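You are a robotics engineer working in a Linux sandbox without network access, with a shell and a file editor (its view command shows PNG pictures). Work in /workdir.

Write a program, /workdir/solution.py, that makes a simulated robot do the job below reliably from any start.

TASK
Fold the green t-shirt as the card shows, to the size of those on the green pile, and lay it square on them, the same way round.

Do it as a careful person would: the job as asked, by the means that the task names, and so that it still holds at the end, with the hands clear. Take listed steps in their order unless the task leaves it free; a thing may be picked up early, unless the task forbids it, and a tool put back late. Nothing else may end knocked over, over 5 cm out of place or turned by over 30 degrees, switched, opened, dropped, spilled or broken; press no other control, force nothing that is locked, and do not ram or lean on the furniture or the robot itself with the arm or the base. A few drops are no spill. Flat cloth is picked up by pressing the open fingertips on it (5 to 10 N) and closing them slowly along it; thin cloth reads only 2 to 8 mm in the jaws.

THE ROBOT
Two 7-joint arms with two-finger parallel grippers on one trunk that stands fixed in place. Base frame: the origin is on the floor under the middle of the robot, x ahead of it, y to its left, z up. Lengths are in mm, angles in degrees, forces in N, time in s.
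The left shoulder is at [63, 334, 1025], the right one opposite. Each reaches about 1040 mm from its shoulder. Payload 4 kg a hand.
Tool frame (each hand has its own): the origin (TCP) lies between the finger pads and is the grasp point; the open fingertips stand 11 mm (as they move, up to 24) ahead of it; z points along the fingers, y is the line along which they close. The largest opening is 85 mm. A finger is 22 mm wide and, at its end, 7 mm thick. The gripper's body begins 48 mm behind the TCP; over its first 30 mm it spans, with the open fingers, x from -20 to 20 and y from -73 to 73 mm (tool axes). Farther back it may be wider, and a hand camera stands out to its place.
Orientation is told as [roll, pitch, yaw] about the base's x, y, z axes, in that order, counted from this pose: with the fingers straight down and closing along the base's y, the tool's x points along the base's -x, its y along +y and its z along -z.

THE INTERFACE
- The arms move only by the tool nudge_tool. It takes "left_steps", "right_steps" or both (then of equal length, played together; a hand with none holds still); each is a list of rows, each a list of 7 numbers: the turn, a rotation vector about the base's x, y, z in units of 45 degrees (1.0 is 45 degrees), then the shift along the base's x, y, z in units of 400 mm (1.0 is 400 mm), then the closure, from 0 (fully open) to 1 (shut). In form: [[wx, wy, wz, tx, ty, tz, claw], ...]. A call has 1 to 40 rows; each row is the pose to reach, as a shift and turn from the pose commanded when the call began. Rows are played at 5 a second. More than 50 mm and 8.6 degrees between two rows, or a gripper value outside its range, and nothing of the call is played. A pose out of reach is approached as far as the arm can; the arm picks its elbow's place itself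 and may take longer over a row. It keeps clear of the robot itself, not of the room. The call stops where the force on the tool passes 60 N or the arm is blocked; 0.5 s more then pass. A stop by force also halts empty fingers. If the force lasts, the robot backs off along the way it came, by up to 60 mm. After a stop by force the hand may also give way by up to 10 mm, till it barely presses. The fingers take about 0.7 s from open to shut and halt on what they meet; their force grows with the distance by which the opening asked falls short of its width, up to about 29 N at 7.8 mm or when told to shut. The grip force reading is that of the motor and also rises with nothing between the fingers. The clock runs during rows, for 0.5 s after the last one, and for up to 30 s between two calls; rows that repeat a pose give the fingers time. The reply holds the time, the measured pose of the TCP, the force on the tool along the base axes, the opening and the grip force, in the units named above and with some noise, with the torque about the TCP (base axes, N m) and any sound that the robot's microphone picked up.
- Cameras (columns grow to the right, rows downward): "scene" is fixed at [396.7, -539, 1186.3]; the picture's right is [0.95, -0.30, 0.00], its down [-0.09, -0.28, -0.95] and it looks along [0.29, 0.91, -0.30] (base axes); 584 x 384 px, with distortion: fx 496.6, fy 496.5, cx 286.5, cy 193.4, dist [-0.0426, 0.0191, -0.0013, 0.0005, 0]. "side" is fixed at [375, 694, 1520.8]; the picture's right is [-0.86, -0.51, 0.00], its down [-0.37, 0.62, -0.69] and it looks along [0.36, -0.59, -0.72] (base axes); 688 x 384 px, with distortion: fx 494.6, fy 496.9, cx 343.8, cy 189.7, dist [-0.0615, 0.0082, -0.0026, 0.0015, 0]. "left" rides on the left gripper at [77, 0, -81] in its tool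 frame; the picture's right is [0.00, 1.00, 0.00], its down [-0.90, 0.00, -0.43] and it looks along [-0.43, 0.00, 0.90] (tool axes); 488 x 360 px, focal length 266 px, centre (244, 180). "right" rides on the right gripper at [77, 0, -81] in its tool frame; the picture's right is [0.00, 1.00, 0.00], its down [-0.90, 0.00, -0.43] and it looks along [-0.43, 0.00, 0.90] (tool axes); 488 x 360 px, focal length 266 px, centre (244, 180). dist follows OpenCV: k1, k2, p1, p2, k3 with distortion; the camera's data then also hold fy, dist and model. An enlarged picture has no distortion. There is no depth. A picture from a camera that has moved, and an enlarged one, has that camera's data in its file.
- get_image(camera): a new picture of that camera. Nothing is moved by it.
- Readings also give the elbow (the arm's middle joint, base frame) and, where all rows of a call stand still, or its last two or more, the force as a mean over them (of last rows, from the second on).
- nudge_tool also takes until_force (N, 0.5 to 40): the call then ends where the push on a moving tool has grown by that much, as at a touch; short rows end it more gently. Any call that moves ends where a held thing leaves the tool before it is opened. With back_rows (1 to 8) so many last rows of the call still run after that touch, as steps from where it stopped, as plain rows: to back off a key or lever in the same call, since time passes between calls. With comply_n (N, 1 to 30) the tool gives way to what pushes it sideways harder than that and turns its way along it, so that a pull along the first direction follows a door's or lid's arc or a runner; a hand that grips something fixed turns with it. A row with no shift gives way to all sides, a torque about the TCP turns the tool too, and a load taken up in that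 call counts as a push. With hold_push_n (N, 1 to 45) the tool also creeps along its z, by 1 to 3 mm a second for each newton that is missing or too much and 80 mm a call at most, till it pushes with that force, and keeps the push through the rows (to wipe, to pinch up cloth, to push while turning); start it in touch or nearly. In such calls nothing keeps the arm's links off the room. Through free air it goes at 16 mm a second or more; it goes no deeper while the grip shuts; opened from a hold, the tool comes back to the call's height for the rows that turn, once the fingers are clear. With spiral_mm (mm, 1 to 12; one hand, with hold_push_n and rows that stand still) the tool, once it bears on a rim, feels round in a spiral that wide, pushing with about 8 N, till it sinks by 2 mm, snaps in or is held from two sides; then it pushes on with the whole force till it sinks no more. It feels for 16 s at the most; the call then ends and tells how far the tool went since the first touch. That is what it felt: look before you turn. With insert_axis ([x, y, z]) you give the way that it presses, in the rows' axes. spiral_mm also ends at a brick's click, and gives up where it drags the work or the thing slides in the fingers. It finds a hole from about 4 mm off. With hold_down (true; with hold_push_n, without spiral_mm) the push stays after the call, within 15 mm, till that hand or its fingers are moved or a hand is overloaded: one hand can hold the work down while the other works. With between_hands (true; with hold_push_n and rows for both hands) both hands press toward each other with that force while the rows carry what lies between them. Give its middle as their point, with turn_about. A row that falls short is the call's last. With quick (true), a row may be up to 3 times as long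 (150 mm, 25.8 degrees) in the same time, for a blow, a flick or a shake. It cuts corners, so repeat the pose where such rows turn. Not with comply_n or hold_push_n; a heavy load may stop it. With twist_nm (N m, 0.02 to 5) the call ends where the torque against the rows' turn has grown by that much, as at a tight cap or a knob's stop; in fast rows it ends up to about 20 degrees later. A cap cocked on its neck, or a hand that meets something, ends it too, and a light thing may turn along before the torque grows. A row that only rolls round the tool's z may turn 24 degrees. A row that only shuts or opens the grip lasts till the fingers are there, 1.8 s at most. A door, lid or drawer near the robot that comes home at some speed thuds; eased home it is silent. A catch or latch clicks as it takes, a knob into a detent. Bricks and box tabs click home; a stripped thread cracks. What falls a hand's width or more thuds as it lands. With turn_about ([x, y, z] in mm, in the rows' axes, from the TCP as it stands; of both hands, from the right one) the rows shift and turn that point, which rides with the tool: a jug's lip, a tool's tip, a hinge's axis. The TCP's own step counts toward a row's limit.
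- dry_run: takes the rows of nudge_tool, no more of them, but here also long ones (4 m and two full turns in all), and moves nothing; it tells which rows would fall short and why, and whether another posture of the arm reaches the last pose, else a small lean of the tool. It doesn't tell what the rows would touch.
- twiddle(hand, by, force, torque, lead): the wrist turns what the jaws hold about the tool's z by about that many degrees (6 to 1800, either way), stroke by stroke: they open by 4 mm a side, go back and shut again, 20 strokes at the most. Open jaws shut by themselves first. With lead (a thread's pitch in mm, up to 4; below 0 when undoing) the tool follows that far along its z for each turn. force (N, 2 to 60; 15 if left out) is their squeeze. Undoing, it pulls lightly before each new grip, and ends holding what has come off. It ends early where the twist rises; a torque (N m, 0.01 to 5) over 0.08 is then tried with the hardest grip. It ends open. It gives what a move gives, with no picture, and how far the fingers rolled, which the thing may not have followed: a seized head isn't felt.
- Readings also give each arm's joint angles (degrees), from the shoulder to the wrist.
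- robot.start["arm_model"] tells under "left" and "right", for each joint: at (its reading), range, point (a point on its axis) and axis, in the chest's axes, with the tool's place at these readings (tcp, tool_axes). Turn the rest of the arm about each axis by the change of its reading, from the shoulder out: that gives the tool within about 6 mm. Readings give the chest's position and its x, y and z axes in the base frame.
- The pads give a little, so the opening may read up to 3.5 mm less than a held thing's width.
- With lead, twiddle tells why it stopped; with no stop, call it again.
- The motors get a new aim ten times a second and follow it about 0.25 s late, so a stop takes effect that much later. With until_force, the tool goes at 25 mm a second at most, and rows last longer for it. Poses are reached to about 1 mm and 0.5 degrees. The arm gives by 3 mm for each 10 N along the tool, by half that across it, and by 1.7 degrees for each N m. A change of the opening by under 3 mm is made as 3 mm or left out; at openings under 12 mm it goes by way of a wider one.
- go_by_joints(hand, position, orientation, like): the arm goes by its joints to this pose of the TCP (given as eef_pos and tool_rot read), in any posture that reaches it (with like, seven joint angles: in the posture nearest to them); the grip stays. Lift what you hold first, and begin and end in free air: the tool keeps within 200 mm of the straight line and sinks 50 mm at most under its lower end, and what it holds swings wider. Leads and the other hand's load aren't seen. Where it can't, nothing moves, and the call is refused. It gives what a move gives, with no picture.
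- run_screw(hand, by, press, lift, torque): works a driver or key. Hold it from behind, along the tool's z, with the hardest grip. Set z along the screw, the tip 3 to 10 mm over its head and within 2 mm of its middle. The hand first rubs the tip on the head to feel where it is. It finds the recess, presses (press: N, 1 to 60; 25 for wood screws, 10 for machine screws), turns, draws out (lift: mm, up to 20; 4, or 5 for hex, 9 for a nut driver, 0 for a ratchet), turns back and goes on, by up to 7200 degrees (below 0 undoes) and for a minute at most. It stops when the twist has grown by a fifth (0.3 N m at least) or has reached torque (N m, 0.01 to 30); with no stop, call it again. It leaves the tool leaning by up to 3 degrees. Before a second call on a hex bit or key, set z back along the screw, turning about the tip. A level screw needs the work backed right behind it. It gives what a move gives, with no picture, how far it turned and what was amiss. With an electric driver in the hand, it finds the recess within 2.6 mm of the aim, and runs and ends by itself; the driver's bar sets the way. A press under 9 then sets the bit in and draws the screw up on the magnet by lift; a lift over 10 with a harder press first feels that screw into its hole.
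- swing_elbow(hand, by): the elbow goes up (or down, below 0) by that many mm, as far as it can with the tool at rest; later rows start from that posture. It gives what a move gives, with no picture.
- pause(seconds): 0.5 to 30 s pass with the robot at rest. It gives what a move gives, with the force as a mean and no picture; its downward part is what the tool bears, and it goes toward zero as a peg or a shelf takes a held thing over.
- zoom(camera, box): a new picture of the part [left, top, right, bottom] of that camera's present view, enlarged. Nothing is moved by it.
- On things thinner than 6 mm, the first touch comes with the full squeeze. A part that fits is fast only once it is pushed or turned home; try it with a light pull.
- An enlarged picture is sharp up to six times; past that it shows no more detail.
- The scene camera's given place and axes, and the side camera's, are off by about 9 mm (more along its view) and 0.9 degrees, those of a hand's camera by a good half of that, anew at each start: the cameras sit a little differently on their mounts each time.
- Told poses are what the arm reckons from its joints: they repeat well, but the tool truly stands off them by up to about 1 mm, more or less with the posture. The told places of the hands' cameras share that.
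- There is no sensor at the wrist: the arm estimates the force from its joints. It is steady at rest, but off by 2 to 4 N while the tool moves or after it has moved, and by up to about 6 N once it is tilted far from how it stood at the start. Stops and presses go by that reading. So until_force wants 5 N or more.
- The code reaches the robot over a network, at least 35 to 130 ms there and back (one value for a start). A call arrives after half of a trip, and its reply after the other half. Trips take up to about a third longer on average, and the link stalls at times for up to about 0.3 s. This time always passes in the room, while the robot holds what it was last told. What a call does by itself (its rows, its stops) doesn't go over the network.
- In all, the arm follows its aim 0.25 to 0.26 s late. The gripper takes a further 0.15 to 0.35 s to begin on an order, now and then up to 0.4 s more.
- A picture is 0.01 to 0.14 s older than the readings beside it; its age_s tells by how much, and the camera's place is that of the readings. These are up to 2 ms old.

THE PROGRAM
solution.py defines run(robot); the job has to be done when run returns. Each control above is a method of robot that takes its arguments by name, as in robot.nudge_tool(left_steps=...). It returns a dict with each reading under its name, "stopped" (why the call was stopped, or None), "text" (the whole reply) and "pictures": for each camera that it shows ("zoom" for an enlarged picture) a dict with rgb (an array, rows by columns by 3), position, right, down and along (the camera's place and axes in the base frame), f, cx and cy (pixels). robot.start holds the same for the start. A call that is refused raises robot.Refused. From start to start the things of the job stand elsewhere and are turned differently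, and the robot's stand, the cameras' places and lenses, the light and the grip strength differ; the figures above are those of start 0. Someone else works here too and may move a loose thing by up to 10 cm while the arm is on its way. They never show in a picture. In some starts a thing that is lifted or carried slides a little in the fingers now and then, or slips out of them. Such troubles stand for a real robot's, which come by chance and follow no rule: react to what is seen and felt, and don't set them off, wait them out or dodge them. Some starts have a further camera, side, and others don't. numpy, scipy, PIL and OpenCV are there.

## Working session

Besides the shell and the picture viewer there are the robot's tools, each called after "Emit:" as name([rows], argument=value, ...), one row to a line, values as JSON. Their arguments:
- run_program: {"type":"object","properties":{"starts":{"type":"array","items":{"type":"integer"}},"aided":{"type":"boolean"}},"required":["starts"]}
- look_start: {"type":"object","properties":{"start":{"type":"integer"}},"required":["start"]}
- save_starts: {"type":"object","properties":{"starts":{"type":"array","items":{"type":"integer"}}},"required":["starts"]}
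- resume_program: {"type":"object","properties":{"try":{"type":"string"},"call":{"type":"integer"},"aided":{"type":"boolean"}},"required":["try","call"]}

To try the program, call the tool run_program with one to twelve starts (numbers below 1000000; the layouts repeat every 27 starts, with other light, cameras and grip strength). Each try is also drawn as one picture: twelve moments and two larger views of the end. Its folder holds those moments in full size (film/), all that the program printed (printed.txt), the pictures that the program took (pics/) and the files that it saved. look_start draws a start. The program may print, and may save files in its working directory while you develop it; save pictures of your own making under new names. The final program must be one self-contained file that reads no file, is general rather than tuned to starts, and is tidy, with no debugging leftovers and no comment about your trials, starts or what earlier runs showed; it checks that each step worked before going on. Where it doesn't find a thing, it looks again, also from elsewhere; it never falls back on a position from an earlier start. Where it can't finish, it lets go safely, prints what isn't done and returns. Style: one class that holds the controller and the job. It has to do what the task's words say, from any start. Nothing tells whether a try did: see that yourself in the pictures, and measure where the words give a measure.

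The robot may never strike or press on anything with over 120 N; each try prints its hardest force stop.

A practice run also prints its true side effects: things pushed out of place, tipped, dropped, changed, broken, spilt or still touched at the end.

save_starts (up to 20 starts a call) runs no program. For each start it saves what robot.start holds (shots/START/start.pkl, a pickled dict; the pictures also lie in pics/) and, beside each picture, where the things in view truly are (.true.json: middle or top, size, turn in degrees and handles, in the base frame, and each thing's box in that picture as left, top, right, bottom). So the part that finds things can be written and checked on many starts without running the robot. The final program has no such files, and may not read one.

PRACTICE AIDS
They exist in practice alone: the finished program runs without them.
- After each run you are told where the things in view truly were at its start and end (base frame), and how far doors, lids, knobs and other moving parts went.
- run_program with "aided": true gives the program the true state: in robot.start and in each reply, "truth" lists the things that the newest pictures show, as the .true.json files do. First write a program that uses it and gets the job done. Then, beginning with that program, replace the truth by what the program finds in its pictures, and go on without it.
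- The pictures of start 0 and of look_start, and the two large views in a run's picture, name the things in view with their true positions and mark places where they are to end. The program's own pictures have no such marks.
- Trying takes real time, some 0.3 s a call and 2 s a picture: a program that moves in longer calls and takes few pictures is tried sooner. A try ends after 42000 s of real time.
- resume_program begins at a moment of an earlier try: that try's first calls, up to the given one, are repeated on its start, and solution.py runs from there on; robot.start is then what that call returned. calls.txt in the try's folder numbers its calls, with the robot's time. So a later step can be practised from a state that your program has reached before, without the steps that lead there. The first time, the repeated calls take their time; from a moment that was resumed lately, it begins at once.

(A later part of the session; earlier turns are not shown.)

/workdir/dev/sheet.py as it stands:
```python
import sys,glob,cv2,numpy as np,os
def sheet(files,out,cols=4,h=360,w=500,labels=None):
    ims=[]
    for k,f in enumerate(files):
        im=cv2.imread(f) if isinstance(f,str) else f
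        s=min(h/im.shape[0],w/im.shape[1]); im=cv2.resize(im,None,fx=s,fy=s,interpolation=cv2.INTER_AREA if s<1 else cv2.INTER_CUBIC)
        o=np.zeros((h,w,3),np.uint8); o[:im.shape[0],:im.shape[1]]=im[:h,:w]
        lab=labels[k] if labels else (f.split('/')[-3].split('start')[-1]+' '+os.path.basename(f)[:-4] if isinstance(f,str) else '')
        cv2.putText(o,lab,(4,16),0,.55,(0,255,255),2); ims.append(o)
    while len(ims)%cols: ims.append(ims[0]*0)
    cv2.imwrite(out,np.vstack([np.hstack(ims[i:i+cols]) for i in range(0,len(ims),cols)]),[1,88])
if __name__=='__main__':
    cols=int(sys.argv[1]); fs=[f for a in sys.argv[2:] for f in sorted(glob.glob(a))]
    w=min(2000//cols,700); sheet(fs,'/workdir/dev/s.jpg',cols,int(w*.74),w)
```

```bash
cd /workdir; sed -n 420,939p dev/core.py | head -c 29000
```

```text
               "middle": axis * (top + foot) / 2 + across * (left + right) / 2,
               "out": max(aside.max() - left, right - aside.min(), foot - along.min())}
        return {**garment, **box, "fill": garment["area"] / (box["width"] * box["length"])}

    def as_folded(self, garment):
        """The garment's rectangle if it lies folded with its print on top, else None."""
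        if len(garment["print"]) * STEP ** 2 < 800:
            return None
        corners = cv2.boxPoints(cv2.minAreaRect(garment["outline"].astype(np.float32)))
        ways = normed(np.roll(corners, 1, 0) - corners)
        box = self.measure(garment, ways[np.argmax(ways @ (garment["centre"] - garment["print"].mean(0)))])
        return box if box and box["fill"] > 0.85 and box["out"] < 20 else None

    def pile_view(self, point):
        """A pose from which the hand camera looks straight down on a point."""
        heading = self.outward("left", point)
        return self.view_pose(*(point - 70 * unit(heading)), 340, heading, 25)

    def find_pile(self, pictures=()):
        """Measures the pile from straight above, after a search if it is not where it was."""
        def piles(picture):
            return list(filter(None, map(self.as_folded, self.garments(picture, 0.7 * (self.pile_top or 40)))))

        guesses = [self.pile["middle"]] if self.pile else [
            pile["middle"] for picture in pictures for pile in piles(picture)]
        for guess in [*guesses[:2], (700, -100), (700, 150), (650, -250), (700, 450)]:
            point = np.array(guess, float)
            for _ in range(2):
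                seen = piles(self.look(self.pile_view(point)))
                if not seen:
                    break
                pile = min(seen, key=lambda pile: np.linalg.norm(pile["middle"] - point))
                if np.linalg.norm(pile["middle"] - point) < 35:
                    self.pile = pile
                    return
                point = pile["middle"]
        raise RuntimeError("no pile is to be seen")

    def map_table(self, pictures):
        """Finds the table's near edge and what stands on the table behind the work."""
        edges, self.blocked = [], np.empty((0, 2))
        for picture in pictures:
            _, white, bare = self.colours(picture, 0)
            bare = cv2.morphologyEx(bare.astype(np.uint8), cv2.MORPH_OPEN, disc(15))
            edges += list(bare.argmax(1)[bare.any(1)] * STEP + CORNER[0])
            card = cv2.morphologyEx(white.astype(np.uint8), cv2.MORPH_CLOSE, disc(6))
            for garment in self.garments(picture, 0):
                card &= ~garment["mask"]
            self.blocked = np.vstack([self.blocked, points_of(cv2.morphologyEx(card, cv2.MORPH_OPEN, disc(9)))[::7]])
        self.edge = np.percentile(edges, 30)
        self.blocked = self.blocked[(self.blocked[:, 0] > self.edge + 150) & (self.blocked[:, 1] < 760)]

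    def room(self, y, margin):
        """How far out the table is free around y."""
        return self.blocked[abs(self.blocked[:, 1] - y) < margin, 0].min(initial=1200)

    def survey(self, height):
        """The shirt as seen from above, or None; looks from elsewhere if it is not wholly in view."""
        pile = cv2.dilate(self.pile["mask"], disc(14)) > 0
        for y in (430, 170, -100):
            found = self.garments(self.look(self.view_pose(610, y, 440, 0, 15)), height, pile)
            if found and found[0]["area"] > 8000 and found[0]["outline"][:, 1].min() > y - 420:
                return found[0]
        return None

    @staticmethod
    def match(shirt, points, normals, place):
        """The nearest of the outline's points to each point of a shape at a place, and how well it fits."""
        if "tree" not in shirt:
            shirt["tree"] = cKDTree(np.column_stack([shirt["outline"], 20 * shirt["normals"]]))
        origin, axes = place
        gap, index = shirt["tree"].query(np.column_stack([origin + points @ axes.T, 20 * normals @ axes.T]))
        return index, np.exp(-(gap / 13) ** 2)

    def fit(self, shirt, points, normals, place):
        """Shifts and turns a shape from a rough place, its origin and axes, on to the outline."""
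        origin, axes = place
        for _ in range(12):
            index, weight = self.match(shirt, points, normals, (origin, axes))
            placed, normal = origin + points @ axes.T, shirt["normals"][index]
            pivot = placed.mean(0)
            rows = np.column_stack([normal, ((placed - pivot) @ turning(90).T * normal).sum(1) / 100])
            miss = ((shirt["outline"][index] - placed) * normal).sum(1)
            step = np.linalg.solve(rows.T * weight @ rows + 0.1 * np.eye(3), rows.T * weight @ miss)
            turn = turning(np.degrees(step[2] / 100))
            origin, axes = pivot + step[:2] + turn @ (origin - pivot), turn @ axes
        return origin, axes

    def find_side(self, shirt):
        """Fits one side of the pattern to the outline.

        Gives its origin, its axes u and v as columns, how well each part fits,
        and where the sleeve's tip lies.
        """
        points, normals, parts = [], [], []
        for part, corners in PATTERN.items():
            for a, b in zip(np.array(corners[:-1], float), np.array(corners[1:], float)):
                count = max(2, round(np.linalg.norm(b - a) / (7 if part == "sleeve" else 12)))
                points += [a + (b - a) * (i + 0.5) / count for i in range(count)]
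                normals += [turning(-90) @ normed(b - a)] * count
                parts += [part] * count
        points, normals, parts = map(np.array, (points, normals, parts))

        def weights(place, chosen=slice(None)):
            return self.match(shirt, points[chosen], normals[chosen], place)[1]

        sleeve, guesses = parts == "sleeve", []
        for mirror in (np.eye(2), np.diag([-1.0, 1])):
            for anchor in (*np.flatnonzero(sleeve)[[10, 25]], np.flatnonzero(parts == "side")[10]):
                for point, normal in zip(shirt["outline"][::2], shirt["normals"][::2]):
                    axes = turning(bearing(normal) - bearing(mirror @ normals[anchor])) @ mirror
                    guesses.append((point - axes @ points[anchor], axes))
        guesses.sort(key=lambda guess: -weights(guess, slice(None, None, 2)).sum())
        place = max((self.fit(shirt, points, normals, guess) for guess in guesses[:15]),
                    key=lambda place: weights(place).sum())
        side = {"origin": place[0], "axes": place[1], **{part: weights(place, parts == part).mean() for part in PATTERN}}
        origin, axes = self.fit(shirt, points[sleeve], normals[sleeve], place)
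        return {**side, "sleeve": weights((origin, axes), sleeve).mean(), "tip": origin + axes @ SLEEVE_TIP}

    def follow(self, strip, shift):
        """Where the strip's collar end has been drawn to: a shift and a turn, from the rough shift."""
        axis = strip["axis"]
        top = (strip["outline"] @ axis).max()
        end = strip["outline"] @ axis > top - 140
        points, normals = strip["outline"][end], strip["normals"][end]
        for seen in self.garments(self.look(), 5):
            if np.linalg.norm(seen["inside"] - points.mean(0) - shift, axis=1).min() < 20:
                place = self.fit(seen, points, normals, (axis * ((seen["outline"] @ axis).max() - top), np.eye(2)))
                if self.match(seen, points, normals, place)[1].mean() > 0.5:
                    return place
        raise RuntimeError("the collar is not to be seen")

    def misfit(self):
        """How far the edges and the collar of the shirt on the pile are from those of the pile."""
        pile, picture = self.pile, self.look(self.pile_view(self.pile["middle"]))
        edges, top = (min(self.garments(picture, self.pile_top + more), default=None,
                          key=lambda seen: np.linalg.norm(seen["centre"] - pile["middle"])) for more in (15, 27))
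        if not (edges and top and 0.7 < len(top["print"]) / len(pile["print"]) < 1.3):
            return np.inf
        frame = np.column_stack([pile["axis"], pile["across"]])
        beyond = abs((edges["outline"] - pile["middle"]) @ frame) - [pile["length"] / 2, pile["width"] / 2]
        ours, theirs = top["print"].mean(0), pile["print"].mean(0)
        tree = cKDTree(pile["print"] - theirs)
        turn = min(range(-180, 180, 2),
                   key=lambda turn: (tree.query((top["print"][::4] - ours) @ turning(turn))[0] ** 2).mean())
        neck = pile["middle"] + pile["axis"] * (pile["length"] / 2 - 13) - theirs
        return max(beyond.max(), *abs((ours + turning(turn) @ neck - theirs - neck) @ frame))

    @staticmethod
    def corner(shirt, near, direction, radius=45):
        """The outermost point along a direction near a place, and the way into the cloth there."""
        outline, inside = shirt["outline"], shirt["inside"]
        away = np.linalg.norm(outline - near, axis=1)
        close = outline[away < away.min() + radius]
        reach = close @ direction
        point = close[reach > reach.max() - 2].mean(0)
        return point, normed(inside[np.linalg.norm(inside - point, axis=1) < 35].mean(0) - point)

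    def end(self, shirt, direction):
        return self.corner(shirt, shirt["centre"] + 600 * direction, direction)

    def lobe(self, shirt):
        """The end of the largest piece that stands out from a heap, and the way into it."""
        mask = shirt["mask"]
        depth = cv2.distanceTransform(mask, cv2.DIST_L2, 5)
        core = depth > 0.7 * depth.max()
        beyond = cv2.distanceTransform((~core).astype(np.uint8), cv2.DIST_L2, 5) - 0.7 * depth.max()
        beyond = np.clip(beyond, 0, None) * mask
        count, labels = cv2.connectedComponents((beyond > 2).astype(np.uint8))
        if count < 2:
            return self.end(shirt, unit(180))
        best = labels == 1 + np.argmax([beyond[labels == label].sum() for label in range(1, count)])
        end = points_of(best & (beyond > 0.7 * beyond[best].max())).mean(0)
        return self.corner(shirt, end, normed(end - shirt["centre"]))

    # ------------------------------------------------------------ the job

    def prepare(self):
        """Raises the arms, sets the camera right and finds the table and the pile."""
        self.raise_arms()
        views = [(520, 400, 460, 0, 35), (570, 240, 435, -45, 45), (640, 70, 295, -85, 30),
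                 (650, -75, 345, -35, 25), (610, 0, 295, 55, 28), (625, 170, 385, 0, 15)]
        pictures = [self.look(self.view_pose(*view)) for view in views]
        self.calibrate(pictures)
        self.map_table([pictures[0], pictures[-1]])
        bare = self.colours(pictures[0], 0)[2].astype(np.uint8)
        free = points_of(cv2.erode(cv2.morphologyEx(bare, cv2.MORPH_CLOSE, disc(5)), disc(70)))
        if not len(free):
            raise RuntimeError("there is no room on the table")
        self.table += self.touch(free[np.linalg.norm(free - (600, 500), axis=1).argmin()], 35)
        self.read_poses()
        self.find_pile(pictures[::-1])
        self.pile_top = self.touch(self.pile["middle"], 80)
        self.stage = "heaped"

    def on_table(self, point, inward):
        """The point, moved into the cloth until the table is under it."""
        if inward[0] > 0.3:
            return point + inward * max(0, self.edge + 8 - point[0]) / inward[0]
        return point

    def shake_out(self, end, inward, depth, course=(160, 700)):
        """Lifts the shirt by one end until it hangs, and lays it out along the table."""
        self.pinch({"left": (self.on_table(end + depth * inward, inward), bearing(inward), np.zeros(2))}, 40, 6)
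        self.lay_along("left", *course)

    def take_off_pile(self):
        """Lifts the shirt off the pile and lays it out along the table."""
        point = self.pile["middle"] + self.pile["axis"] * self.pile["length"] / 4
        self.pinch({"left": (point, self.outward("left", point), np.zeros(2))}, 50, self.pile_top + 14)
        self.stage = "heaped"
        self.move({"left": self.at("left", height=330)})
        self.lay_along("left", 160, 700)
        self.find_pile()

    def stretch_out(self, shirt):
        """Takes the long-drawn shirt by both ends, pulls it taut and draws it on to the table."""
        grips = {}
        for hand, way, depth in zip(HANDS, ([0, 1], [0, -1]), (14, self.END_DEPTH)):
            end, inward = self.end(shirt, np.array(way))
            grips[hand] = (self.on_table(end + depth * inward, inward), bearing(inward), np.zeros(2))
        self.pinch(grips, 30, 4)
        right_y = max(150, self.pile["outline"][:, 1].max() + 80)
        span = np.linalg.norm(grips["left"][0] - grips["right"][0])

        def both(x, height, span, skew=0):
            places = np.array([x, right_y]) + span * unit(90 - skew), np.array([x, right_y])
            return {hand: [*place, height, self.outward(hand, place), *(15 * unit(self.outward(hand, place))), 0]
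                    for hand, place in zip(HANDS, places)}

        def through(*stations):
            return {hand: [station[hand] for station in stations] for hand in HANDS}

        taut = np.clip(460, span, span + 45)
        end = min(self.edge + 315, self.room(right_y, 110) - 45)
        self.move(through({hand: self.at(hand, height=60) for hand in HANDS}, both(self.edge + 20, 370, span),
                          both(self.edge - 10, 370, taut)), rest=2)
        self.move(through(both(self.edge - 30, 280, taut), both(self.edge + 100, 110, taut - 10, 3),
                          both(end, 8, taut - 25, 7)))
        self.release({hand: (0, 0) for hand in HANDS}, 30)
        self.stage = "stretched"

    def sleeve_tip(self, shirt, side):
        return self.corner(shirt, side["tip"], normed(side["axes"] @ [1, -0.2]), 20)

    def hem_corner(self, shirt, side):
        return self.corner(shirt, side["origin"] + side["axes"] @ HEM_CORNER, normed(side["axes"] @ [1, 1.3]), 90)

    def side_grips(self, shirt, side):
        """Where to take one side: by the sleeve's tip and by the corner of the hem."""
        u, v = side["axes"].T
        tip, inward = self.sleeve_tip(shirt, side)
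        hem, into_hem = self.hem_corner(shirt, side)
        return {"left": (self.on_table(tip + 11 * inward, inward), bearing(v), -u),
                "right": (self.on_table(hem + 15 * into_hem, into_hem), bearing(v), -u)}

    def carried(self, hand, change, place):
        """The hand's heading once the cloth that it holds has been turned or flipped by a matrix."""
        return nearest_turn(bearing(change @ unit(self.pose[hand][3])), self.outward(hand, place))

    def arc(self, hand, hinge, start, offset, heading, angles, height, tilt=(0, 0)):
        """Poses that swing a flap's held point from start over the hinge, to a given offset from its mirror place."""
        radius, now = np.linalg.norm(start - hinge), self.pose[hand]
        poses = []
        for angle in angles:
            share, (out, up) = angle / 180, unit(angle)
            point = hinge + (start - hinge) * out + share * offset
            turned = (angle - angles[0]) / (180 - angles[0])
            poses.append([*point, 0.85 * radius * up + 3 + share * (height - 3),
                          heading[0] + turned * (heading[1] - heading[0]), *(share * np.asarray(tilt, float)), now[6]])
        return poses

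    def flap_offset(self, hand, u, v):
        """A side flap loses some width in its bend, and is laid a little short of the hem."""
        return self.SIDE_LOOP * u - self.SHORT * v * (hand == "right")

    def trailing(self, height, length):
        """How far ahead of its flat place cloth comes to lie when it is drawn from a height."""
        lifted = np.sqrt(height ** 2 * (1 + self.FRICTION ** 2) + 2 * self.FRICTION * height * length) - self.FRICTION * height
        pull = self.FRICTION * max(length - lifted, 1)
        return lifted - pull * np.arcsinh(lifted / pull)

    def spread(self, shirt, side):
        """Hangs the shirt by one side, draws it flat on to the table and folds that side in."""
        grips = self.side_grips(shirt, side)
        tip = side["tip"]
        self.pinch(grips, self.JAW, 2)
        held = {"left": np.subtract(SLEEVE_TIP, [np.linalg.norm(grips["left"][0] - tip) + self.JAW / 2, -3]),
                "right": np.subtract(HEM_CORNER, [10 + self.JAW / 2, 12])}
        u, v = unit(-self.SKEW), unit(-90 - self.SKEW)
        half = (self.pile["width"] - self.SPRING[1]) / 2
        origin = np.array([self.edge + 18 + SLEEVE_TIP[0] * u[0] - SLEEVE_TIP[1] * v[0], 715])
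        hinges = origin + half * u + np.outer([100, 250, 400], v)
        origin[0] -= np.clip(max(x + 8 - self.room(y, 75) for x, y in hinges), 0, 25)
        change = np.column_stack([-u, v]) @ side["axes"].T
        first = (self.edge - 20 - origin[0] - held["left"][1] * v[0]) / u[0]
        ways = {}
        for hand, (out, down) in held.items():
            line, lower = origin + down * v, self.DROP * (hand == "right")
            heading = self.carried(hand, change, line)
            way = [self.at(hand, self.pose[hand][:2] + 15 * grips[hand][2], 60)]
            for along, height, lean in ((first + 110, 540, 35), (first, 540, 35), (first, self.DRAG_FROM, 15)):
                place = line + along * u
                way.append([*place, height - lower, heading, *(lean * unit(self.outward(hand, place))), 0])
            height = out - half + 70
            drawn = out - self.trailing(height, 2 * out + 23) - (8 if hand == "left" else 18)
            way.append([*(line + drawn * u), height, heading, 0, 0, 0])
            ways[hand] = way + self.arc(hand, line + half * u, line + out * u, self.flap_offset(hand, u, v),
                                        (heading, heading), (110, 130, 150, 165, 180), 4 * self.LAYER, 20 * u)
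        self.move(ways)
        self.release({hand: -self.WIPE * u for hand in HANDS})
        self.stage = "spread"

    def far_fold(self, shirt, side):
        """The folded edge opposite the open side: its distance from the middle at neck and hem."""
        out, down = ((shirt["outline"] - side["origin"]) @ side["axes"]).T
        edge = (shirt["normals"] @ side["axes"][:, 0] < -0.7) & (down > 35) & (down < HEM_CORNER[1] - 15) & (out < 0)
        if edge.sum() < 40:
            return None
        line = np.polyfit(down[edge], -out[edge], 1)
        return np.polyval(line, [0, HEM_CORNER[1]]), abs(np.polyval(line, down[edge]) + out[edge]).max()

    def lies_ready(self, shirt, side):
        """Whether the shirt lies flat and face down, with its far side folded in."""
        fold = self.far_fold(shirt, side)
        return (fold is not None and len(shirt["print"]) * STEP ** 2 < 100
                and min(side[part] for part in PATTERN) > 0.5 and fold[1] < 12
                and (abs(fold[0] - self.pile["width"] / 2) < [self.tolerance() - 3, self.tolerance() + 3]).all())

    def open_out(self, shirt):
        """Takes the next step toward a shirt that lies face down with its sides in.

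        Hung by a sleeve, laid out at the left and stretched by its ends, a shirt shows one whole side.
        """
        side = self.find_side(shirt)
        wide = shirt["area"] > 68000
        flat = wide and min(side["sleeve"], side["side"]) > 0.6
        if flat and self.lies_ready(shirt, side):
            self.fold_side(shirt, side)
        elif self.stage == "shaken" and np.ptp(shirt["outline"][:, 1]) > 370:
            self.stretch_out(shirt)
        elif flat and self.can_take(shirt, side):
            self.spread(shirt, side)
        elif wide and side["sleeve"] > 0.82 and max(side["neck"], side["side"]) > 0.6:
            self.shake_out(*self.sleeve_tip(shirt, side), 16)
        elif wide and side["hem"] > 0.68 and side["side"] > 0.55:
            self.shake_out(*self.hem_corner(shirt, side), 16, (770, 240))
        else:
            self.shake_out(*self.loose_end(shirt))

    def loose_end(self, shirt):
        """An end by which to lift a shirt whose shape is not known, the way into it, and how deep to pinch."""
        if self.stage == "shaken":
            return *self.end(shirt, unit(-90)), 12
        if self.stage == "stretched":
            self.misses += 1
            return *self.end(shirt, unit(90 * self.misses)), 16
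        end, inward = self.lobe(shirt)
        if np.linalg.norm(self.pile["outline"] - end - 24 * inward, axis=1).min() < 30:
            end, inward = self.end(shirt, normed(shirt["centre"] - self.pile["middle"]))
        return end, inward, 24

    def can_take(self, shirt, side):
        """Whether both hands reach the side without crossing."""
        grips = self.side_grips(shirt, side)
        between = grips["left"][0] - grips["right"][0]
        return (between[1] > -60 and 250 < np.linalg.norm(between) < 400 and all(
            np.linalg.norm(grips[hand][0] - SHOULDER[hand][:2]) < 960 for hand in HANDS))

    def fold_side(self, shirt, side):
        """Folds the open side and its sleeve in, to the pile's width."""
        u, v = side["axes"].T
        width = self.pile["width"] - self.SPRING[1]
        hinge_out = np.clip(width - self.far_fold(shirt, side)[0], width / 2 - 15, width / 2 + 15)
        ends = side["origin"] + np.outer(hinge_out, u) + np.outer([0, HEM_CORNER[1]], v)
        along = normed(ends[1] - ends[0])
        mirror = 2 * np.outer(along, along) - np.eye(2)
        grips = self.side_grips(shirt, side)
        self.pinch(grips, self.JAW, 2)
        ways = {}
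        for hand, (point, _, inward) in grips.items():
            start = point + inward * self.JAW / 2
            hinge = ends[0] + along * ((start - ends[0]) @ along)
            heading = self.pose[hand][3], self.carried(hand, mirror, hinge)
            ways[hand] = self.arc(hand, hinge, start, self.flap_offset(hand, u, v), heading,
                                  (25, 45, 70, 90, 110, 135, 160, 180), (6 if hand == "left" else 4) * self.LAYER)
        self.move(ways)
        self.release({hand: -self.WIPE * u for hand in HANDS})
        self.stage, self.collar = "narrowed", -v

    def tolerance(self):
        """By how much a measure may be off: the card's figure at first, later nearly the job's."""
        return 17 if self.reply["time"] < self.PATIENCE / 2 else 23

    def folded_to(self, shirt, length):
        """The shirt's rectangle if it is a clean one of that length and the pile's width, else None."""
        box = self.measure(shirt, self.collar)
        if (box and max(abs(box["width"] - self.pile["width"]), abs(box["length"] - length), box["out"])
                < self.tolerance() and box["fill"] > 0.85):
            return box
        return None

    def end_grips(self, box, depth):
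        """Where to take the end of a rectangle that is away from the collar: at both corners."""
        axis, grips = box["axis"], {}
        for hand, side in zip(HANDS, (-1, 1)):
            line = box["middle"] + side * (box["width"] / 2 - 17) * box["across"]
            close = box["outline"][abs((box["outline"] - line) @ box["across"]) < 9]
            end = max(((close - line) @ axis).min(), -box["length"] / 2 - 5)
            grips[hand] = (line + axis * (end + depth), bearing(box["across"]), axis)
        return grips

    def fold_hem(self, strip):
        """Draws the strip within reach of both hands and folds its hem up to the collar."""
        self.find_pile()
        axis = strip["axis"]
        grips = self.end_grips(strip, self.HEM_JAW / 2 - 3)
        self.pinch(grips, self.HEM_JAW, 4, right_lean=25, roll=self.HEM_ROLL)
        fold = strip["middle"] + axis * (strip["length"] / 2 - self.pile["length"] + self.SPRING[0])
        shift = -axis * max(0, fold[1] - max(150, self.pile["outline"][:, 1].max() + 85)) / axis[1]
        starts = {hand: grips[hand][0] + axis * self.HEM_JAW / 2 for hand in HANDS}
        mirror = np.eye(2) - 2 * np.outer(axis, axis)
        headings = {hand: (self.pose[hand][3], self.carried(hand, mirror, fold + shift)) for hand in HANDS}
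        tilts = {"left": np.zeros(2), "right": 25 * unit(headings["right"][0])}

        def swing(hand, shift, turn):
            hinge = starts[hand] + axis * ((fold - starts[hand]) @ axis)
            poses = self.arc(hand, shift + turn @ hinge, shift + turn @ starts[hand], self.HEM_LOOP * axis, headings[hand],
                             (70, 90, 110, 130, 150, 165, 180), 8 * self.LAYER)
            return [np.add(pose, [0, 0, 0, 0, *tilts[hand], 0]) for pose in poses]

        ways = {}
        for hand, start in starts.items():
            drawn = start + shift + axis * self.trailing(120, strip["length"])
            ways[hand] = [self.at(hand, height=30), self.at(hand, start + 0.4 * (drawn - start), 120, tilt=tilts[hand]),
                          self.at(hand, drawn, 120, tilt=tilts[hand]), *swing(hand, shift, np.eye(2))[:3]]
        self.move(ways)
        place = self.follow(strip, shift)
        self.move({hand: swing(hand, *place)[3:] for hand in HANDS})
        self.release({hand: self.HEM_WIPE * axis for hand in HANDS}, self.HEM_JAW)
        self.stage = "folded"

    def turn_over(self, packet):
        """Hangs the packet by its fold and lays it on the pile, print up."""
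        self.find_pile()
        pile, axis, length = self.pile, packet["axis"], packet["length"]
        self.pinch(self.end_grips(packet, self.TURN_JAW / 2 - 5), self.TURN_JAW, 11, right_lean=25)
        left, right = (self.pose[hand][:2] for hand in HANDS)
        middle, inset = (left + right) / 2, self.TURN_JAW / 2
        goal = pile["middle"] - pile["axis"] * (length / 2 - inset)
        turn = nearest_turn(bearing(pile["across"]) - bearing(left - right), 90)
        hang = length - inset
        high = self.pile_top + hang + 27
        lifted, over = middle + 0.45 * hang * axis, goal + (hang + 35) * pile["axis"]
        stations = [(middle + 20 * axis, 45, 0), (lifted, hang, 0)]
        stations += [(lifted + share * (over - lifted), high, share) for share in (0.1, 0.3, 0.5, 0.7, 0.85, 1)]
        stations += [(goal + share * (over - goal), self.pile_top + self.TURN_HEIGHT + share * (hang - 5 - self.TURN_HEIGHT), 1)
                     for share in (1, 0.5, 0.1, 0)]
        ways = {}
        for hand in HANDS:
            now, ways[hand] = self.pose[hand], []
            for place, height, share in stations:
                spin = turning(share * turn)
                point = place + spin @ (now[:2] - middle)
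                heading = min(now[3] + share * turn, self.outward(hand, point) + 140)
                ways[hand].append([*point, height, heading, *(spin @ now[4:6] + self.TURN_TILT * share * pile["axis"]), 0])
        self.move({hand: way[:8] for hand, way in ways.items()})
        self.move({hand: way[8:] for hand, way in ways.items()}, speed=150)
        self.release({hand: -self.TURN_WIPE * pile["axis"] for hand in HANDS}, self.TURN_OPEN)
        self.stage = "laid"

    def step(self):
        """Looks at how far the job has come and takes its next step."""
        if self.stage == "unprepared":
            self.prepare()
        if self.stage == "laid":
            misfit = self.misfit()
            if misfit < self.tolerance():
                self.stage = "done"
            elif self.reply["time"] < self.PATIENCE:
                self.take_off_pile()
            else:
                self.stage = "askew"
            return
        shirt = self.survey({"narrowed": 8, "folded": 15}.get(self.stage, 4))
        if shirt is None:
            self.take_off_pile()
        elif self.stage == "folded" and (packet := self.folded_to(shirt, self.pile["length"])):
            self.turn_over(packet)
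        elif self.stage == "narrowed" and (strip := self.folded_to(shirt, HEM_CORNER[1])):
            self.fold_hem(strip)
        else:
            self.open_out(shirt)

    def clear_hands(self):
        """Lets go and takes the arms back, also where one of them is stuck."""
        for action in (self.let_go, self.let_go, self.back_off, self.raise_arms):
            try:
                action()
            except (RuntimeError, self.robot.Refused) as trouble:
                print("While clearing the hands:", trouble)

    def work(self):
        for _ in range(50):
            if self.stage in ("done", "askew") or self.reply["time"] > self.TIME_LIMIT:
                break
            try:
                self.step()
            except (RuntimeError, self.robot.Refused) as trouble:
                print("Looking again:", trouble)
                self.clear_hands()
        if self.stage == "done":
            print("Done: the shirt lies folded on the pile.")
            return
        self.clear_hands()
        print("Not done: the shirt is not", "square" if self.stage == "askew" else "folded and laid", "on the pile.")


def run(robot):
    ShirtFolder(robot).work()
```

```bash
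cd /workdir; sed -n 800,939p dev/core.py; cat dev/wrap.py; cat dev/st.py; cat dev/fin.py
```

```text
        for hand, (point, _, inward) in grips.items():
            start = point + inward * self.JAW / 2
            hinge = ends[0] + along * ((start - ends[0]) @ along)
            heading = self.pose[hand][3], self.carried(hand, mirror, hinge)
            ways[hand] = self.arc(hand, hinge, start, self.flap_offset(hand, u, v), heading,
                                  (25, 45, 70, 90, 110, 135, 160, 180), (6 if hand == "left" else 4) * self.LAYER)
        self.move(ways)
        self.release({hand: -self.WIPE * u for hand in HANDS})
        self.stage, self.collar = "narrowed", -v

    def tolerance(self):
        """By how much a measure may be off: the card's figure at first, later nearly the job's."""
        return 17 if self.reply["time"] < self.PATIENCE / 2 else 23

    def folded_to(self, shirt, length):
        """The shirt's rectangle if it is a clean one of that length and the pile's width, else None."""
        box = self.measure(shirt, self.collar)
        if (box and max(abs(box["width"] - self.pile["width"]), abs(box["length"] - length), box["out"])
                < self.tolerance() and box["fill"] > 0.85):
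            return box
        return None

    def end_grips(self, box, depth):
        """Where to take the end of a rectangle that is away from the collar: at both corners."""
        axis, grips = box["axis"], {}
        for hand, side in zip(HANDS, (-1, 1)):
            line = box["middle"] + side * (box["width"] / 2 - 17) * box["across"]
            close = box["outline"][abs((box["outline"] - line) @ box["across"]) < 9]
            end = max(((close - line) @ axis).min(), -box["length"] / 2 - 5)
            grips[hand] = (line + axis * (end + depth), bearing(box["across"]), axis)
        return grips

    def fold_hem(self, strip):
        """Draws the strip within reach of both hands and folds its hem up to the collar."""
        self.find_pile()
        axis = strip["axis"]
        grips = self.end_grips(strip, self.HEM_JAW / 2 - 3)
        self.pinch(grips, self.HEM_JAW, 4, right_lean=25, roll=self.HEM_ROLL)
        fold = strip["middle"] + axis * (strip["length"] / 2 - self.pile["length"] + self.SPRING[0])
        shift = -axis * max(0, fold[1] - max(150, self.pile["outline"][:, 1].max() + 85)) / axis[1]
        starts = {hand: grips[hand][0] + axis * self.HEM_JAW / 2 for hand in HANDS}
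        mirror = np.eye(2) - 2 * np.outer(axis, axis)
        headings = {hand: (self.pose[hand][3], self.carried(hand, mirror, fold + shift)) for hand in HANDS}
        tilts = {"left": np.zeros(2), "right": 25 * unit(headings["right"][0])}

        def swing(hand, shift, turn):
            hinge = starts[hand] + axis * ((fold - starts[hand]) @ axis)
            poses = self.arc(hand, shift + turn @ hinge, shift + turn @ starts[hand], self.HEM_LOOP * axis, headings[hand],
                             (70, 90, 110, 130, 150, 165, 180), 8 * self.LAYER)
            return [np.add(pose, [0, 0, 0, 0, *tilts[hand], 0]) for pose in poses]

        ways = {}
        for hand, start in starts.items():
            drawn = start + shift + axis * self.trailing(120, strip["length"])
            ways[hand] = [self.at(hand, height=30), self.at(hand, start + 0.4 * (drawn - start), 120, tilt=tilts[hand]),
                          self.at(hand, drawn, 120, tilt=tilts[hand]), *swing(hand, shift, np.eye(2))[:3]]
        self.move(ways)
        place = self.follow(strip, shift)
        self.move({hand: swing(hand, *place)[3:] for hand in HANDS})
        self.release({hand: self.HEM_WIPE * axis for hand in HANDS}, self.HEM_JAW)
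        self.stage = "folded"

    def turn_over(self, packet):
        """Hangs the packet by its fold and lays it on the pile, print up."""
        self.find_pile()
        pile, axis, length = self.pile, packet["axis"], packet["length"]
        self.pinch(self.end_grips(packet, self.TURN_JAW / 2 - 5), self.TURN_JAW, 11, right_lean=25)
        left, right = (self.pose[hand][:2] for hand in HANDS)
        middle, inset = (left + right) / 2, self.TURN_JAW / 2
        goal = pile["middle"] - pile["axis"] * (length / 2 - inset)
        turn = nearest_turn(bearing(pile["across"]) - bearing(left - right), 90)
        hang = length - inset
        high = self.pile_top + hang + 27
        lifted, over = middle + 0.45 * hang * axis, goal + (hang + 35) * pile["axis"]
        stations = [(middle + 20 * axis, 45, 0), (lifted, hang, 0)]
        stations += [(lifted + share * (over - lifted), high, share) for share in (0.1, 0.3, 0.5, 0.7, 0.85, 1)]
        stations += [(goal + share * (over - goal), self.pile_top + self.TURN_HEIGHT + share * (hang - 5 - self.TURN_HEIGHT), 1)
                     for share in (1, 0.5, 0.1, 0)]
        ways = {}
        for hand in HANDS:
            now, ways[hand] = self.pose[hand], []
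            for place, height, share in stations:
                spin = turning(share * turn)
                point = place + spin @ (now[:2] - middle)
                heading = min(now[3] + share * turn, self.outward(hand, point) + 140)
                ways[hand].append([*point, height, heading, *(spin @ now[4:6] + self.TURN_TILT * share * pile["axis"]), 0])
        self.move({hand: way[:8] for hand, way in ways.items()})
        self.move({hand: way[8:] for hand, way in ways.items()}, speed=150)
        self.release({hand: -self.TURN_WIPE * pile["axis"] for hand in HANDS}, self.TURN_OPEN)
        self.stage = "laid"

    def step(self):
        """Looks at how far the job has come and takes its next step."""
        if self.stage == "unprepared":
            self.prepare()
        if self.stage == "laid":
            misfit = self.misfit()
            if misfit < self.tolerance():
                self.stage = "done"
            elif self.reply["time"] < self.PATIENCE:
                self.take_off_pile()
            else:
                self.stage = "askew"
            return
        shirt = self.survey({"narrowed": 8, "folded": 15}.get(self.stage, 4))
        if shirt is None:
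            self.take_off_pile()
        elif self.stage == "folded" and (packet := self.folded_to(shirt, self.pile["length"])):
            self.turn_over(packet)
        elif self.stage == "narrowed" and (strip := self.folded_to(shirt, HEM_CORNER[1])):
            self.fold_hem(strip)
        else:
            self.open_out(shirt)

    def clear_hands(self):
        """Lets go and takes the arms back, also where one of them is stuck."""
        for action in (self.let_go, self.let_go, self.back_off, self.raise_arms):
            try:
                action()
            except (RuntimeError, self.robot.Refused) as trouble:
                print("While clearing the hands:", trouble)

    def work(self):
        for _ in range(50):
            if self.stage in ("done", "askew") or self.reply["time"] > self.TIME_LIMIT:
                break
            try:
                self.step()
            except (RuntimeError, self.robot.Refused) as trouble:
                print("Looking again:", trouble)
                self.clear_hands()
        if self.stage == "done":
            print("Done: the shirt lies folded on the pile.")
            return
        self.clear_hands()
        print("Not done: the shirt is not", "square" if self.stage == "askew" else "folded and laid", "on the pile.")


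def run(robot):
    ShirtFolder(robot).work()
# dev wrapper: logging, picture saving, air mode
import os,time,pickle,traceback,importlib
from core import *
import core
class Late(Exception): pass
def r1(x): return np.round(np.array(x,float),1).tolist()
class Dev(ShirtFolder):
    cap=110
    def __init__(s,robot):
        super().__init__(robot); s.f=open('log.txt','w'); s.t0=time.time(); s.k=0; s.tag='prep'; s.name='look'; s.truth=None; os.makedirs('my',exist_ok=True)
    def log(s,*a): print(*a,file=s.f,flush=True)
    def play(s,rows,**o):
        if time.time()-s.t0>s.cap*60: raise Late()
        stop=super().play(rows,**o); r=s.reply; known=('time','left_','right_','chest','left joints','right joints','truth','stopped')
        extra=[l[:230] for l in r['text'].split('\n') if l and not l.startswith(known)]
        s.log(f"  #{s.robot._n} t={r['time']:.1f} real={time.time()-s.t0:.0f}",*[f"{h[0]}:{r1(s.pose[h][:6])} F{r[h+'_ft_force']} o{r[h+'_opening']} j7={r[h+'_joint angles'][6]}" for h in rows],(stop or '')[:90],*extra)
        return stop
    def snap(s,name,cam='left',box=None):
        r=s.robot.get_image(camera=cam) if box is None else s.robot.zoom(camera=cam,box=box); p=r['pictures'][cam if box is None else 'zoom']; s.k+=1
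        q=dict(p,truth=r.get('truth'),mount=s.mount if cam=='left' else np.zeros(6),table=s.table,pile_top=s.pile_top,pile={k:v for k,v in (s.pile or {}).items() if k not in('mask','inside')},pose={h:s.pose[h].copy() for h in HANDS})
        pickle.dump(q,open(f'my/{s.k:03d}_{s.tag}_{name}.pkl','wb')); s.truth=r.get('truth'); return p
    def look(s,pose=None):
        if pose is not None: s.withdraw(pose)
        s.last=s.snap('glance' if pose is None else 'all' if pose[1]==430 else 'look'); return s.last
    def shirt_truth(s):
        for t in s.truth or []:
            if t['name']=='green t-shirt': return {k:v for k,v in t.items() if k not in('name','box','corners')}
    def survey(s,height):
        g=super().survey(height)
        if g is None: s.log('SURVEY none'); return g
        s.log('SURVEY',s.k,s.stage,round(g['area']),len(g['print']),s.shirt_truth()); s.closeup(g['outline']); return g
    def closeup(s,pts,h=0):
        p=s.last; A,c=s.camera(p,s.mount); d=(np.c_[pts,np.full(len(pts),s.table+h)]-c)@A; uv=d[:,:2]/d[:,2:]*p['f']+[p['cx'],p['cy']]
        lo=np.clip(uv.min(0)-12,0,None); hi=np.minimum(uv.max(0)+12,[488,360]); s.snap('zoom','left',[int(x) for x in(*lo,*hi)])
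    def find_side(s,g):
        d=super().find_side(g); s.log('  side',{k:round(d[k],2) for k in PATTERN},r1(d['origin']),round(bearing(d['axes'][:,1]),1),'fold',s.far_fold(g,d)); return d
    def measure(s,g,axis):
        b=ShirtFolder.measure(g,axis)
        if b: s.log('  box',{k:r1(b[k]) for k in('middle','width','length','out')},round(bearing(b['axis']),1),round(b['fill'],2))
        return b
    def pinch(s,grips,*a,**k):
        s.log('  pinch',{h:(r1(g[0]),round(g[1])) for h,g in grips.items()},a,k)
        try: super().pinch(grips,*a,**k)
        finally:
            for h in grips: s.snap('shut',h)
    def release(s,wipes,*a,**k):
        for h in wipes: s.snap('end',h)
        super().release(wipes,*a,**k)
    def follow(s,strip,shift):
        o,A=super().follow(strip,shift); m=strip['middle']
        s.log('  follow planned',r1(shift),'seen',r1(o+A@m-m),round(bearing(A[:,0]),1),s.shirt_truth()); s.snap('glance','scene'); return o,A
    def misfit(s):
        x=super().misfit(); s.log('MISFIT',r1(x),s.shirt_truth(),[t for t in s.truth or [] if 'folded' in t['name']]); m=s.pile['middle']
        s.closeup(np.array([m+150*unit(a) for a in range(0,360,30)]),50); return x
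    def prepare(s):
        super().prepare(); s.log('PREP mount',r1(s.mount),'table',r1(s.table),'edge',s.edge,'pile h',r1(s.pile_top),'room',[s.room(y,30) for y in(150,300,450,550,650)],[t for t in s.truth or [] if 'folded' in t['name']])
    def step(s):
        try: super().step()
        except (RuntimeError,s.robot.Refused) as e: s.log('TROUBLE',e); raise
    def final(s):
        m=s.pile['middle']; s.tag='final'; s.look(s.view_pose(m[0]-300,m[1]+60,150,-10,85)); s.snap('final','scene')
    def go(s):
        try: s.work(); s.log('END',s.stage); s.final()
        except Late: s.log('LATE')
        except Exception: s.log(traceback.format_exc())
def tagged(name,tag):
    def f(s,*a,**k):
        s.tag=tag; s.log('==',name)
        return getattr(super(Dev,s),name)(*a,**k)
    setattr(Dev,name,f)
for n,t in(('shake_out','shake'),('stretch_out','stretch'),('spread','spread'),('fold_side','side'),('fold_hem','hem'),('turn_over','turn'),('take_off_pile','off')): tagged(n,t)

class Air(Dev):
    """runs the motions on made-up shapes, above the real things"""
    def shape(s,poly):
        m=np.zeros(SIZE[::-1],np.uint8); cv2.fillPoly(m,[np.round((np.array(poly)-CORNER)/STEP).astype(np.int32)],1)
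        s.colours=lambda p,h:(m>0,m<0,m==0); g=s.garments(None,0)[0]; del s.colours; return g
    def play(s,rows,**o):
        o.pop('hold_push_n',None); o.pop('insert_axis',None); return super().play(rows,**o)
    def check_hold(s): pass
    def check(s,*a): s.look(s.view_pose(610,430,440-s.up,0,15))
    def follow(s,strip,shift): return shift,np.eye(2)
    def find_pile(s,*a):
        if s.pile is None: super().find_pile(*a)
        else: s.withdraw(s.pile_view(s.pile['middle']))
    def work(s):
        s.prepare(); s.up=0
        def rect(c,ang,l,w): return s.measure(s.shape([np.array(c)+turning(ang)@(a*l/2,b*w/2) for a,b in((1,1),(1,-1),(-1,-1),(-1,1))]),unit(ang))
        s.up=0; s.table+=s.up; s.read_poses(); s.pile_top=41
        s.shake_out(np.array([757,70.]),unit(138),24); s.check()
        s.stretch_out(s.shape([(640,712),(690,500),(600,270),(580,270),(510,480)])); s.check()
        half=NECK+[SHOULDER_SEAM,SLEEVE_TIP,CUFF_END,ARMPIT,HEM_CORNER]
        A=np.column_stack([unit(-131),unit(-41)]); g=s.shape(np.array([625,540])+np.array(half+[(-250,105)])@A.T); s.spread(g,s.find_side(g)); s.check()
        A=np.column_stack([unit(168),unit(-102)]); g=s.shape(np.array([778,715])+np.array(half+[(-90,415),(-90,20)])@A.T); d=s.find_side(g); s.log(s.lies_ready(g,d))
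        s.spread(g,d); s.check(); s.fold_side(g,d)
        s.fold_hem(rect(np.array([778,715])+207*unit(-102),78,415,180))
        s.turn_over(rect(np.array([778,715])+460*unit(-102),78,220,180))
        s.take_off_pile()

class Lenient(Dev):
    """never does a fold again"""
    def lies_ready(s,g,d):
        ok=super().lies_ready(g,d); s.log('  ready',ok)
        return ok or (s.tag=='spread' and len(g['print'])<40 and s.far_fold(g,d) is not None)
    def folded_to(s,g,length):
        s.log('  folded_to',super().folded_to(g,length) is not None); b=s.measure(g,s.collar)
        if not b: raise Late()
        return b
    def misfit(s):
        super().misfit(); return 0
# usage: st.py RUN glob index cols [x0 x1 y0 y1 | pile] : top views of one stage over all starts
import sys,glob,re,os; sys.path.insert(0,'/workdir/dev')
from view import load
from core import *
from sheet import sheet
def ortho(p,h,c,ang,half,s):
    A,pl=ShirtFolder.camera(p,p['mount']); lens=[[p["f"],0,p["cx"]-.5],[0,p["f"],p["cy"]-.5],[0,0,1]]
    up=unit(ang); le=unit(ang+90); o=np.array(c)+up*half[0]+le*half[1]
    plane=np.column_stack([[*(-le*s),0],[*(-up*s),0],[*o,p['table']+h]-pl])
    im=cv2.warpPerspective(np.ascontiguousarray(p['rgb'][:,:,::-1]),lens@A.T@plane,(int(2*half[1]/s),int(2*half[0]/s)),flags=cv2.INTER_CUBIC|cv2.WARP_INVERSE_MAP)
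    return im,lambda q:np.round(np.stack([(o-np.array(q)[...,:2])@le,(o-np.array(q)[...,:2])@up],-1)/s).astype(np.int32)
if __name__=='__main__':
    run,pat,idx,cols=sys.argv[1:5]; cols=int(cols); box=sys.argv[5:]; ims=[];labs=[]; w=2000//cols
    for d in sorted(glob.glob(f'/workdir/runs/{run}_start*'),key=lambda d:int(d.split('start')[-1])):
        fs=sorted(glob.glob(f'{d}/my/*{pat}*.pkl'))
        try: sel=fs if idx=='all' else [fs[int(i)] for i in idx.split(',')]
        except IndexError: continue
        for f in sel:
            p=load(f)
            if box==['raw']: im=np.ascontiguousarray(p['rgb'][:,:,::-1])
            elif box==['pile']:
                P=p['pile']; im,px=ortho(p,52,P['middle'],bearing(P['axis']),(150,140),280/w); cv2.polylines(im,[px(P['outline'])],True,(0,0,255),1)
            else:
                x0,x1,y0,y1=map(float,box); im,px=ortho(p,7,((x0+x1)/2,(y0+y1)/2),0,((x1-x0)/2,(y1-y0)/2),(y1-y0)/w)
                for x in range(500,1000,100): cv2.putText(im,str(x),(0,int(px([x,0])[1])+4),0,.4,(0,0,255),1)
                for y in range(0,900,100): cv2.putText(im,str(y),(int(px([0,y])[0])-11,im.shape[0]-3),0,.4,(0,0,255),1)
            ims.append(im); labs.append(d.split('start')[-1]+' '+os.path.basename(f)[:-4])
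    sheet(ims,'/workdir/dev/s.jpg',cols,int(ims[0].shape[0]*w/ims[0].shape[1]),w,labs)
import sys,glob,re; sys.path.insert(0,'/workdir/dev')
from view import load
from core import *
class R: start={}
def mk(p):
    s=ShirtFolder(R()); s.mount=p['mount']; s.table=p['table']; return s
for d in sorted(glob.glob(f'/workdir/runs/{sys.argv[1]}_start*'),key=lambda d:int(d.split('start')[-1])):
    F=lambda n:sorted(glob.glob(f'{d}/my/*{n}*'))
    if not F('turn_zoom'): continue
    o=''
    for f in F('spread_all')[-2:]:
        p=load(f); g=mk(p).garments(p,4)[0]; sd=mk(p).find_side(g); Q=(g['outline']-sd['origin'])@sd['axes']; N=g['normals']@sd['axes']; k=(N[:,1]>.8)&(Q[:,1]>380)&(Q[:,0]>-50)&(Q[:,0]<145)
        o+=f" hem {np.polyval(np.polyfit(Q[k,0],Q[k,1],1),[-50,158]).round()}"
    p=load(F('turn_look')[-2]); s=mk(p); P=p['pile']; A=np.column_stack([P['axis'],P['across']])
    g=min(s.garments(p,52),key=lambda g:np.linalg.norm(g['centre']-P['middle'])); g2=min(s.garments(p,68),key=lambda g:np.linalg.norm(g['centre']-P['middle']))
    Q=(g['outline']-P['middle'])@A; half=np.array([P['length'],P['width']])/2
    mine=(g2['print']-P['middle'])@A; th=(P['print']-P['middle'])@A; tree=cKDTree(th-th.mean(0)); c=mine-mine.mean(0)
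    cost=[(tree.query(c@turning(a))[0]**2).mean() for a in range(-20,21)]; a=np.argmin(cost)-20
    t=[t for t in p['truth'] if t['name']=='green t-shirt'][0]
    print(d.split('start')[-1],o,'top/left',(Q.max(0)-half).round(),'foot/right',(-Q.min(0)-half).round(),'print',mine.mean(0).round(),th.mean(0).round(),len(mine),len(th),'turn',a,round(min(cost),1),'neck',((np.array(t['neck'][:2])-P['middle'])@A).round(),'pred',round(mine.mean(0)[1]-th.mean(0)[1]+110*np.sin(np.radians(a))))
```

```bash
cd /workdir; grep -H -E "MISFIT|box|folded_to|ready" runs/015_start*/log.txt | grep -E "MISFIT|folded_to|ready" | cut -c1-120; python3 dev/st.py 015 turn_zoom -1 4 pile
```

```text
runs/015_start12/log.txt:  ready False
runs/015_start12/log.txt:  ready False
runs/015_start12/log.txt:  ready False
runs/015_start12/log.txt:  folded_to True
runs/015_start12/log.txt:  folded_to True
runs/015_start12/log.txt:MISFIT 15.1 {'centre': [662.0, -76.0, 793.0], 'top_z': 818.0, 'own_corners': [[794.0, -66.0, 78
runs/015_start13/log.txt:  ready False
runs/015_start13/log.txt:  ready False
runs/015_start13/log.txt:  ready True
runs/015_start13/log.txt:  folded_to True
runs/015_start13/log.txt:  folded_to True
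runs/015_start13/log.txt:MISFIT 36.2 {'centre': [733.0, -110.0, 792.0], 'top_z': 822.0, 'own_corners': [[858.0, -28.0, 7
runs/015_start14/log.txt:  ready False
runs/015_start14/log.txt:  ready False
runs/015_start14/log.txt:  ready True
runs/015_start14/log.txt:  folded_to True
runs/015_start14/log.txt:  folded_to True
runs/015_start14/log.txt:MISFIT 37.2 {'centre': [646.0, -156.0, 791.0], 'top_z': 824.0, 'own_corners': [[750.0, -74.0, 7
runs/015_start15/log.txt:  ready False
runs/015_start15/log.txt:  ready False
runs/015_start15/log.txt:  ready True
runs/015_start15/log.txt:  folded_to True
runs/015_start15/log.txt:  folded_to True
runs/015_start15/log.txt:MISFIT 19.0 {'centre': [699.0, -63.0, 793.0], 'top_z': 817.0, 'own_corners': [[828.0, -16.0, 79
runs/015_start16/log.txt:  ready False
runs/015_start16/log.txt:  ready False
runs/015_start16/log.txt:  ready True
runs/015_start16/log.txt:  folded_to True
runs/015_start16/log.txt:  folded_to True
runs/015_start16/log.txt:MISFIT 29.5 {'centre': [681.0, -115.0, 794.0], 'top_z': 822.0, 'own_corners': [[711.0, 16.0, 78
runs/015_start17/log.txt:  ready False
runs/015_start17/log.txt:  ready False
runs/015_start17/log.txt:  ready True
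runs/015_start17/log.txt:  folded_to True
runs/015_start17/log.txt:  folded_to True
runs/015_start17/log.txt:MISFIT 17.7 {'centre': [667.0, -101.0, 793.0], 'top_z': 815.0, 'own_corners': [[750.0, 0.0, 785
runs/015_start19/log.txt:  ready False
runs/015_start19/log.txt:  ready False
runs/015_start19/log.txt:  ready True
runs/015_start19/log.txt:  folded_to True
runs/015_start19/log.txt:  folded_to True
runs/015_start19/log.txt:MISFIT 27.4 {'centre': [654.0, -129.0, 794.0], 'top_z': 817.0, 'own_corners': [[763.0, -70.0, 7
runs/015_start22/log.txt:  ready False
runs/015_start22/log.txt:  ready False
runs/015_start22/log.txt:  ready True
runs/015_start22/log.txt:  folded_to True
runs/015_start22/log.txt:  folded_to True
runs/015_start24/log.txt:  ready False
runs/015_start24/log.txt:  ready False
runs/015_start24/log.txt:  ready True
runs/015_start24/log.txt:  folded_to True
runs/015_start24/log.txt:  folded_to True
runs/015_start24/log.txt:MISFIT 11.6 {'centre': [703.0, -108.0, 794.0], 'top_z': 820.0, 'own_corners': [[824.0, -81.0, 7
runs/015_start25/log.txt:  ready False
runs/015_start25/log.txt:  ready False
runs/015_start25/log.txt:  ready True
runs/015_start25/log.txt:  folded_to True
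runs/015_start25/log.txt:  folded_to True
runs/015_start25/log.txt:MISFIT 14.7 {'centre': [676.0, -113.0, 794.0], 'top_z': 819.0, 'own_corners': [[791.0, -64.0, 7
runs/015_start26/log.txt:  ready False
runs/015_start26/log.txt:  ready False
runs/015_start26/log.txt:  ready True
runs/015_start26/log.txt:  folded_to True
runs/015_start26/log.txt:  folded_to True
runs/015_start26/log.txt:MISFIT 30.2 {'centre': [701.0, -80.0, 793.0], 'top_z': 816.0, 'own_corners': [[819.0, -47.0, 79
runs/015_start7/log.txt:  ready False
runs/015_start7/log.txt:  ready False
runs/015_start7/log.txt:  ready True
runs/015_start7/log.txt:  folded_to True
runs/015_start7/log.txt:  folded_to True
```

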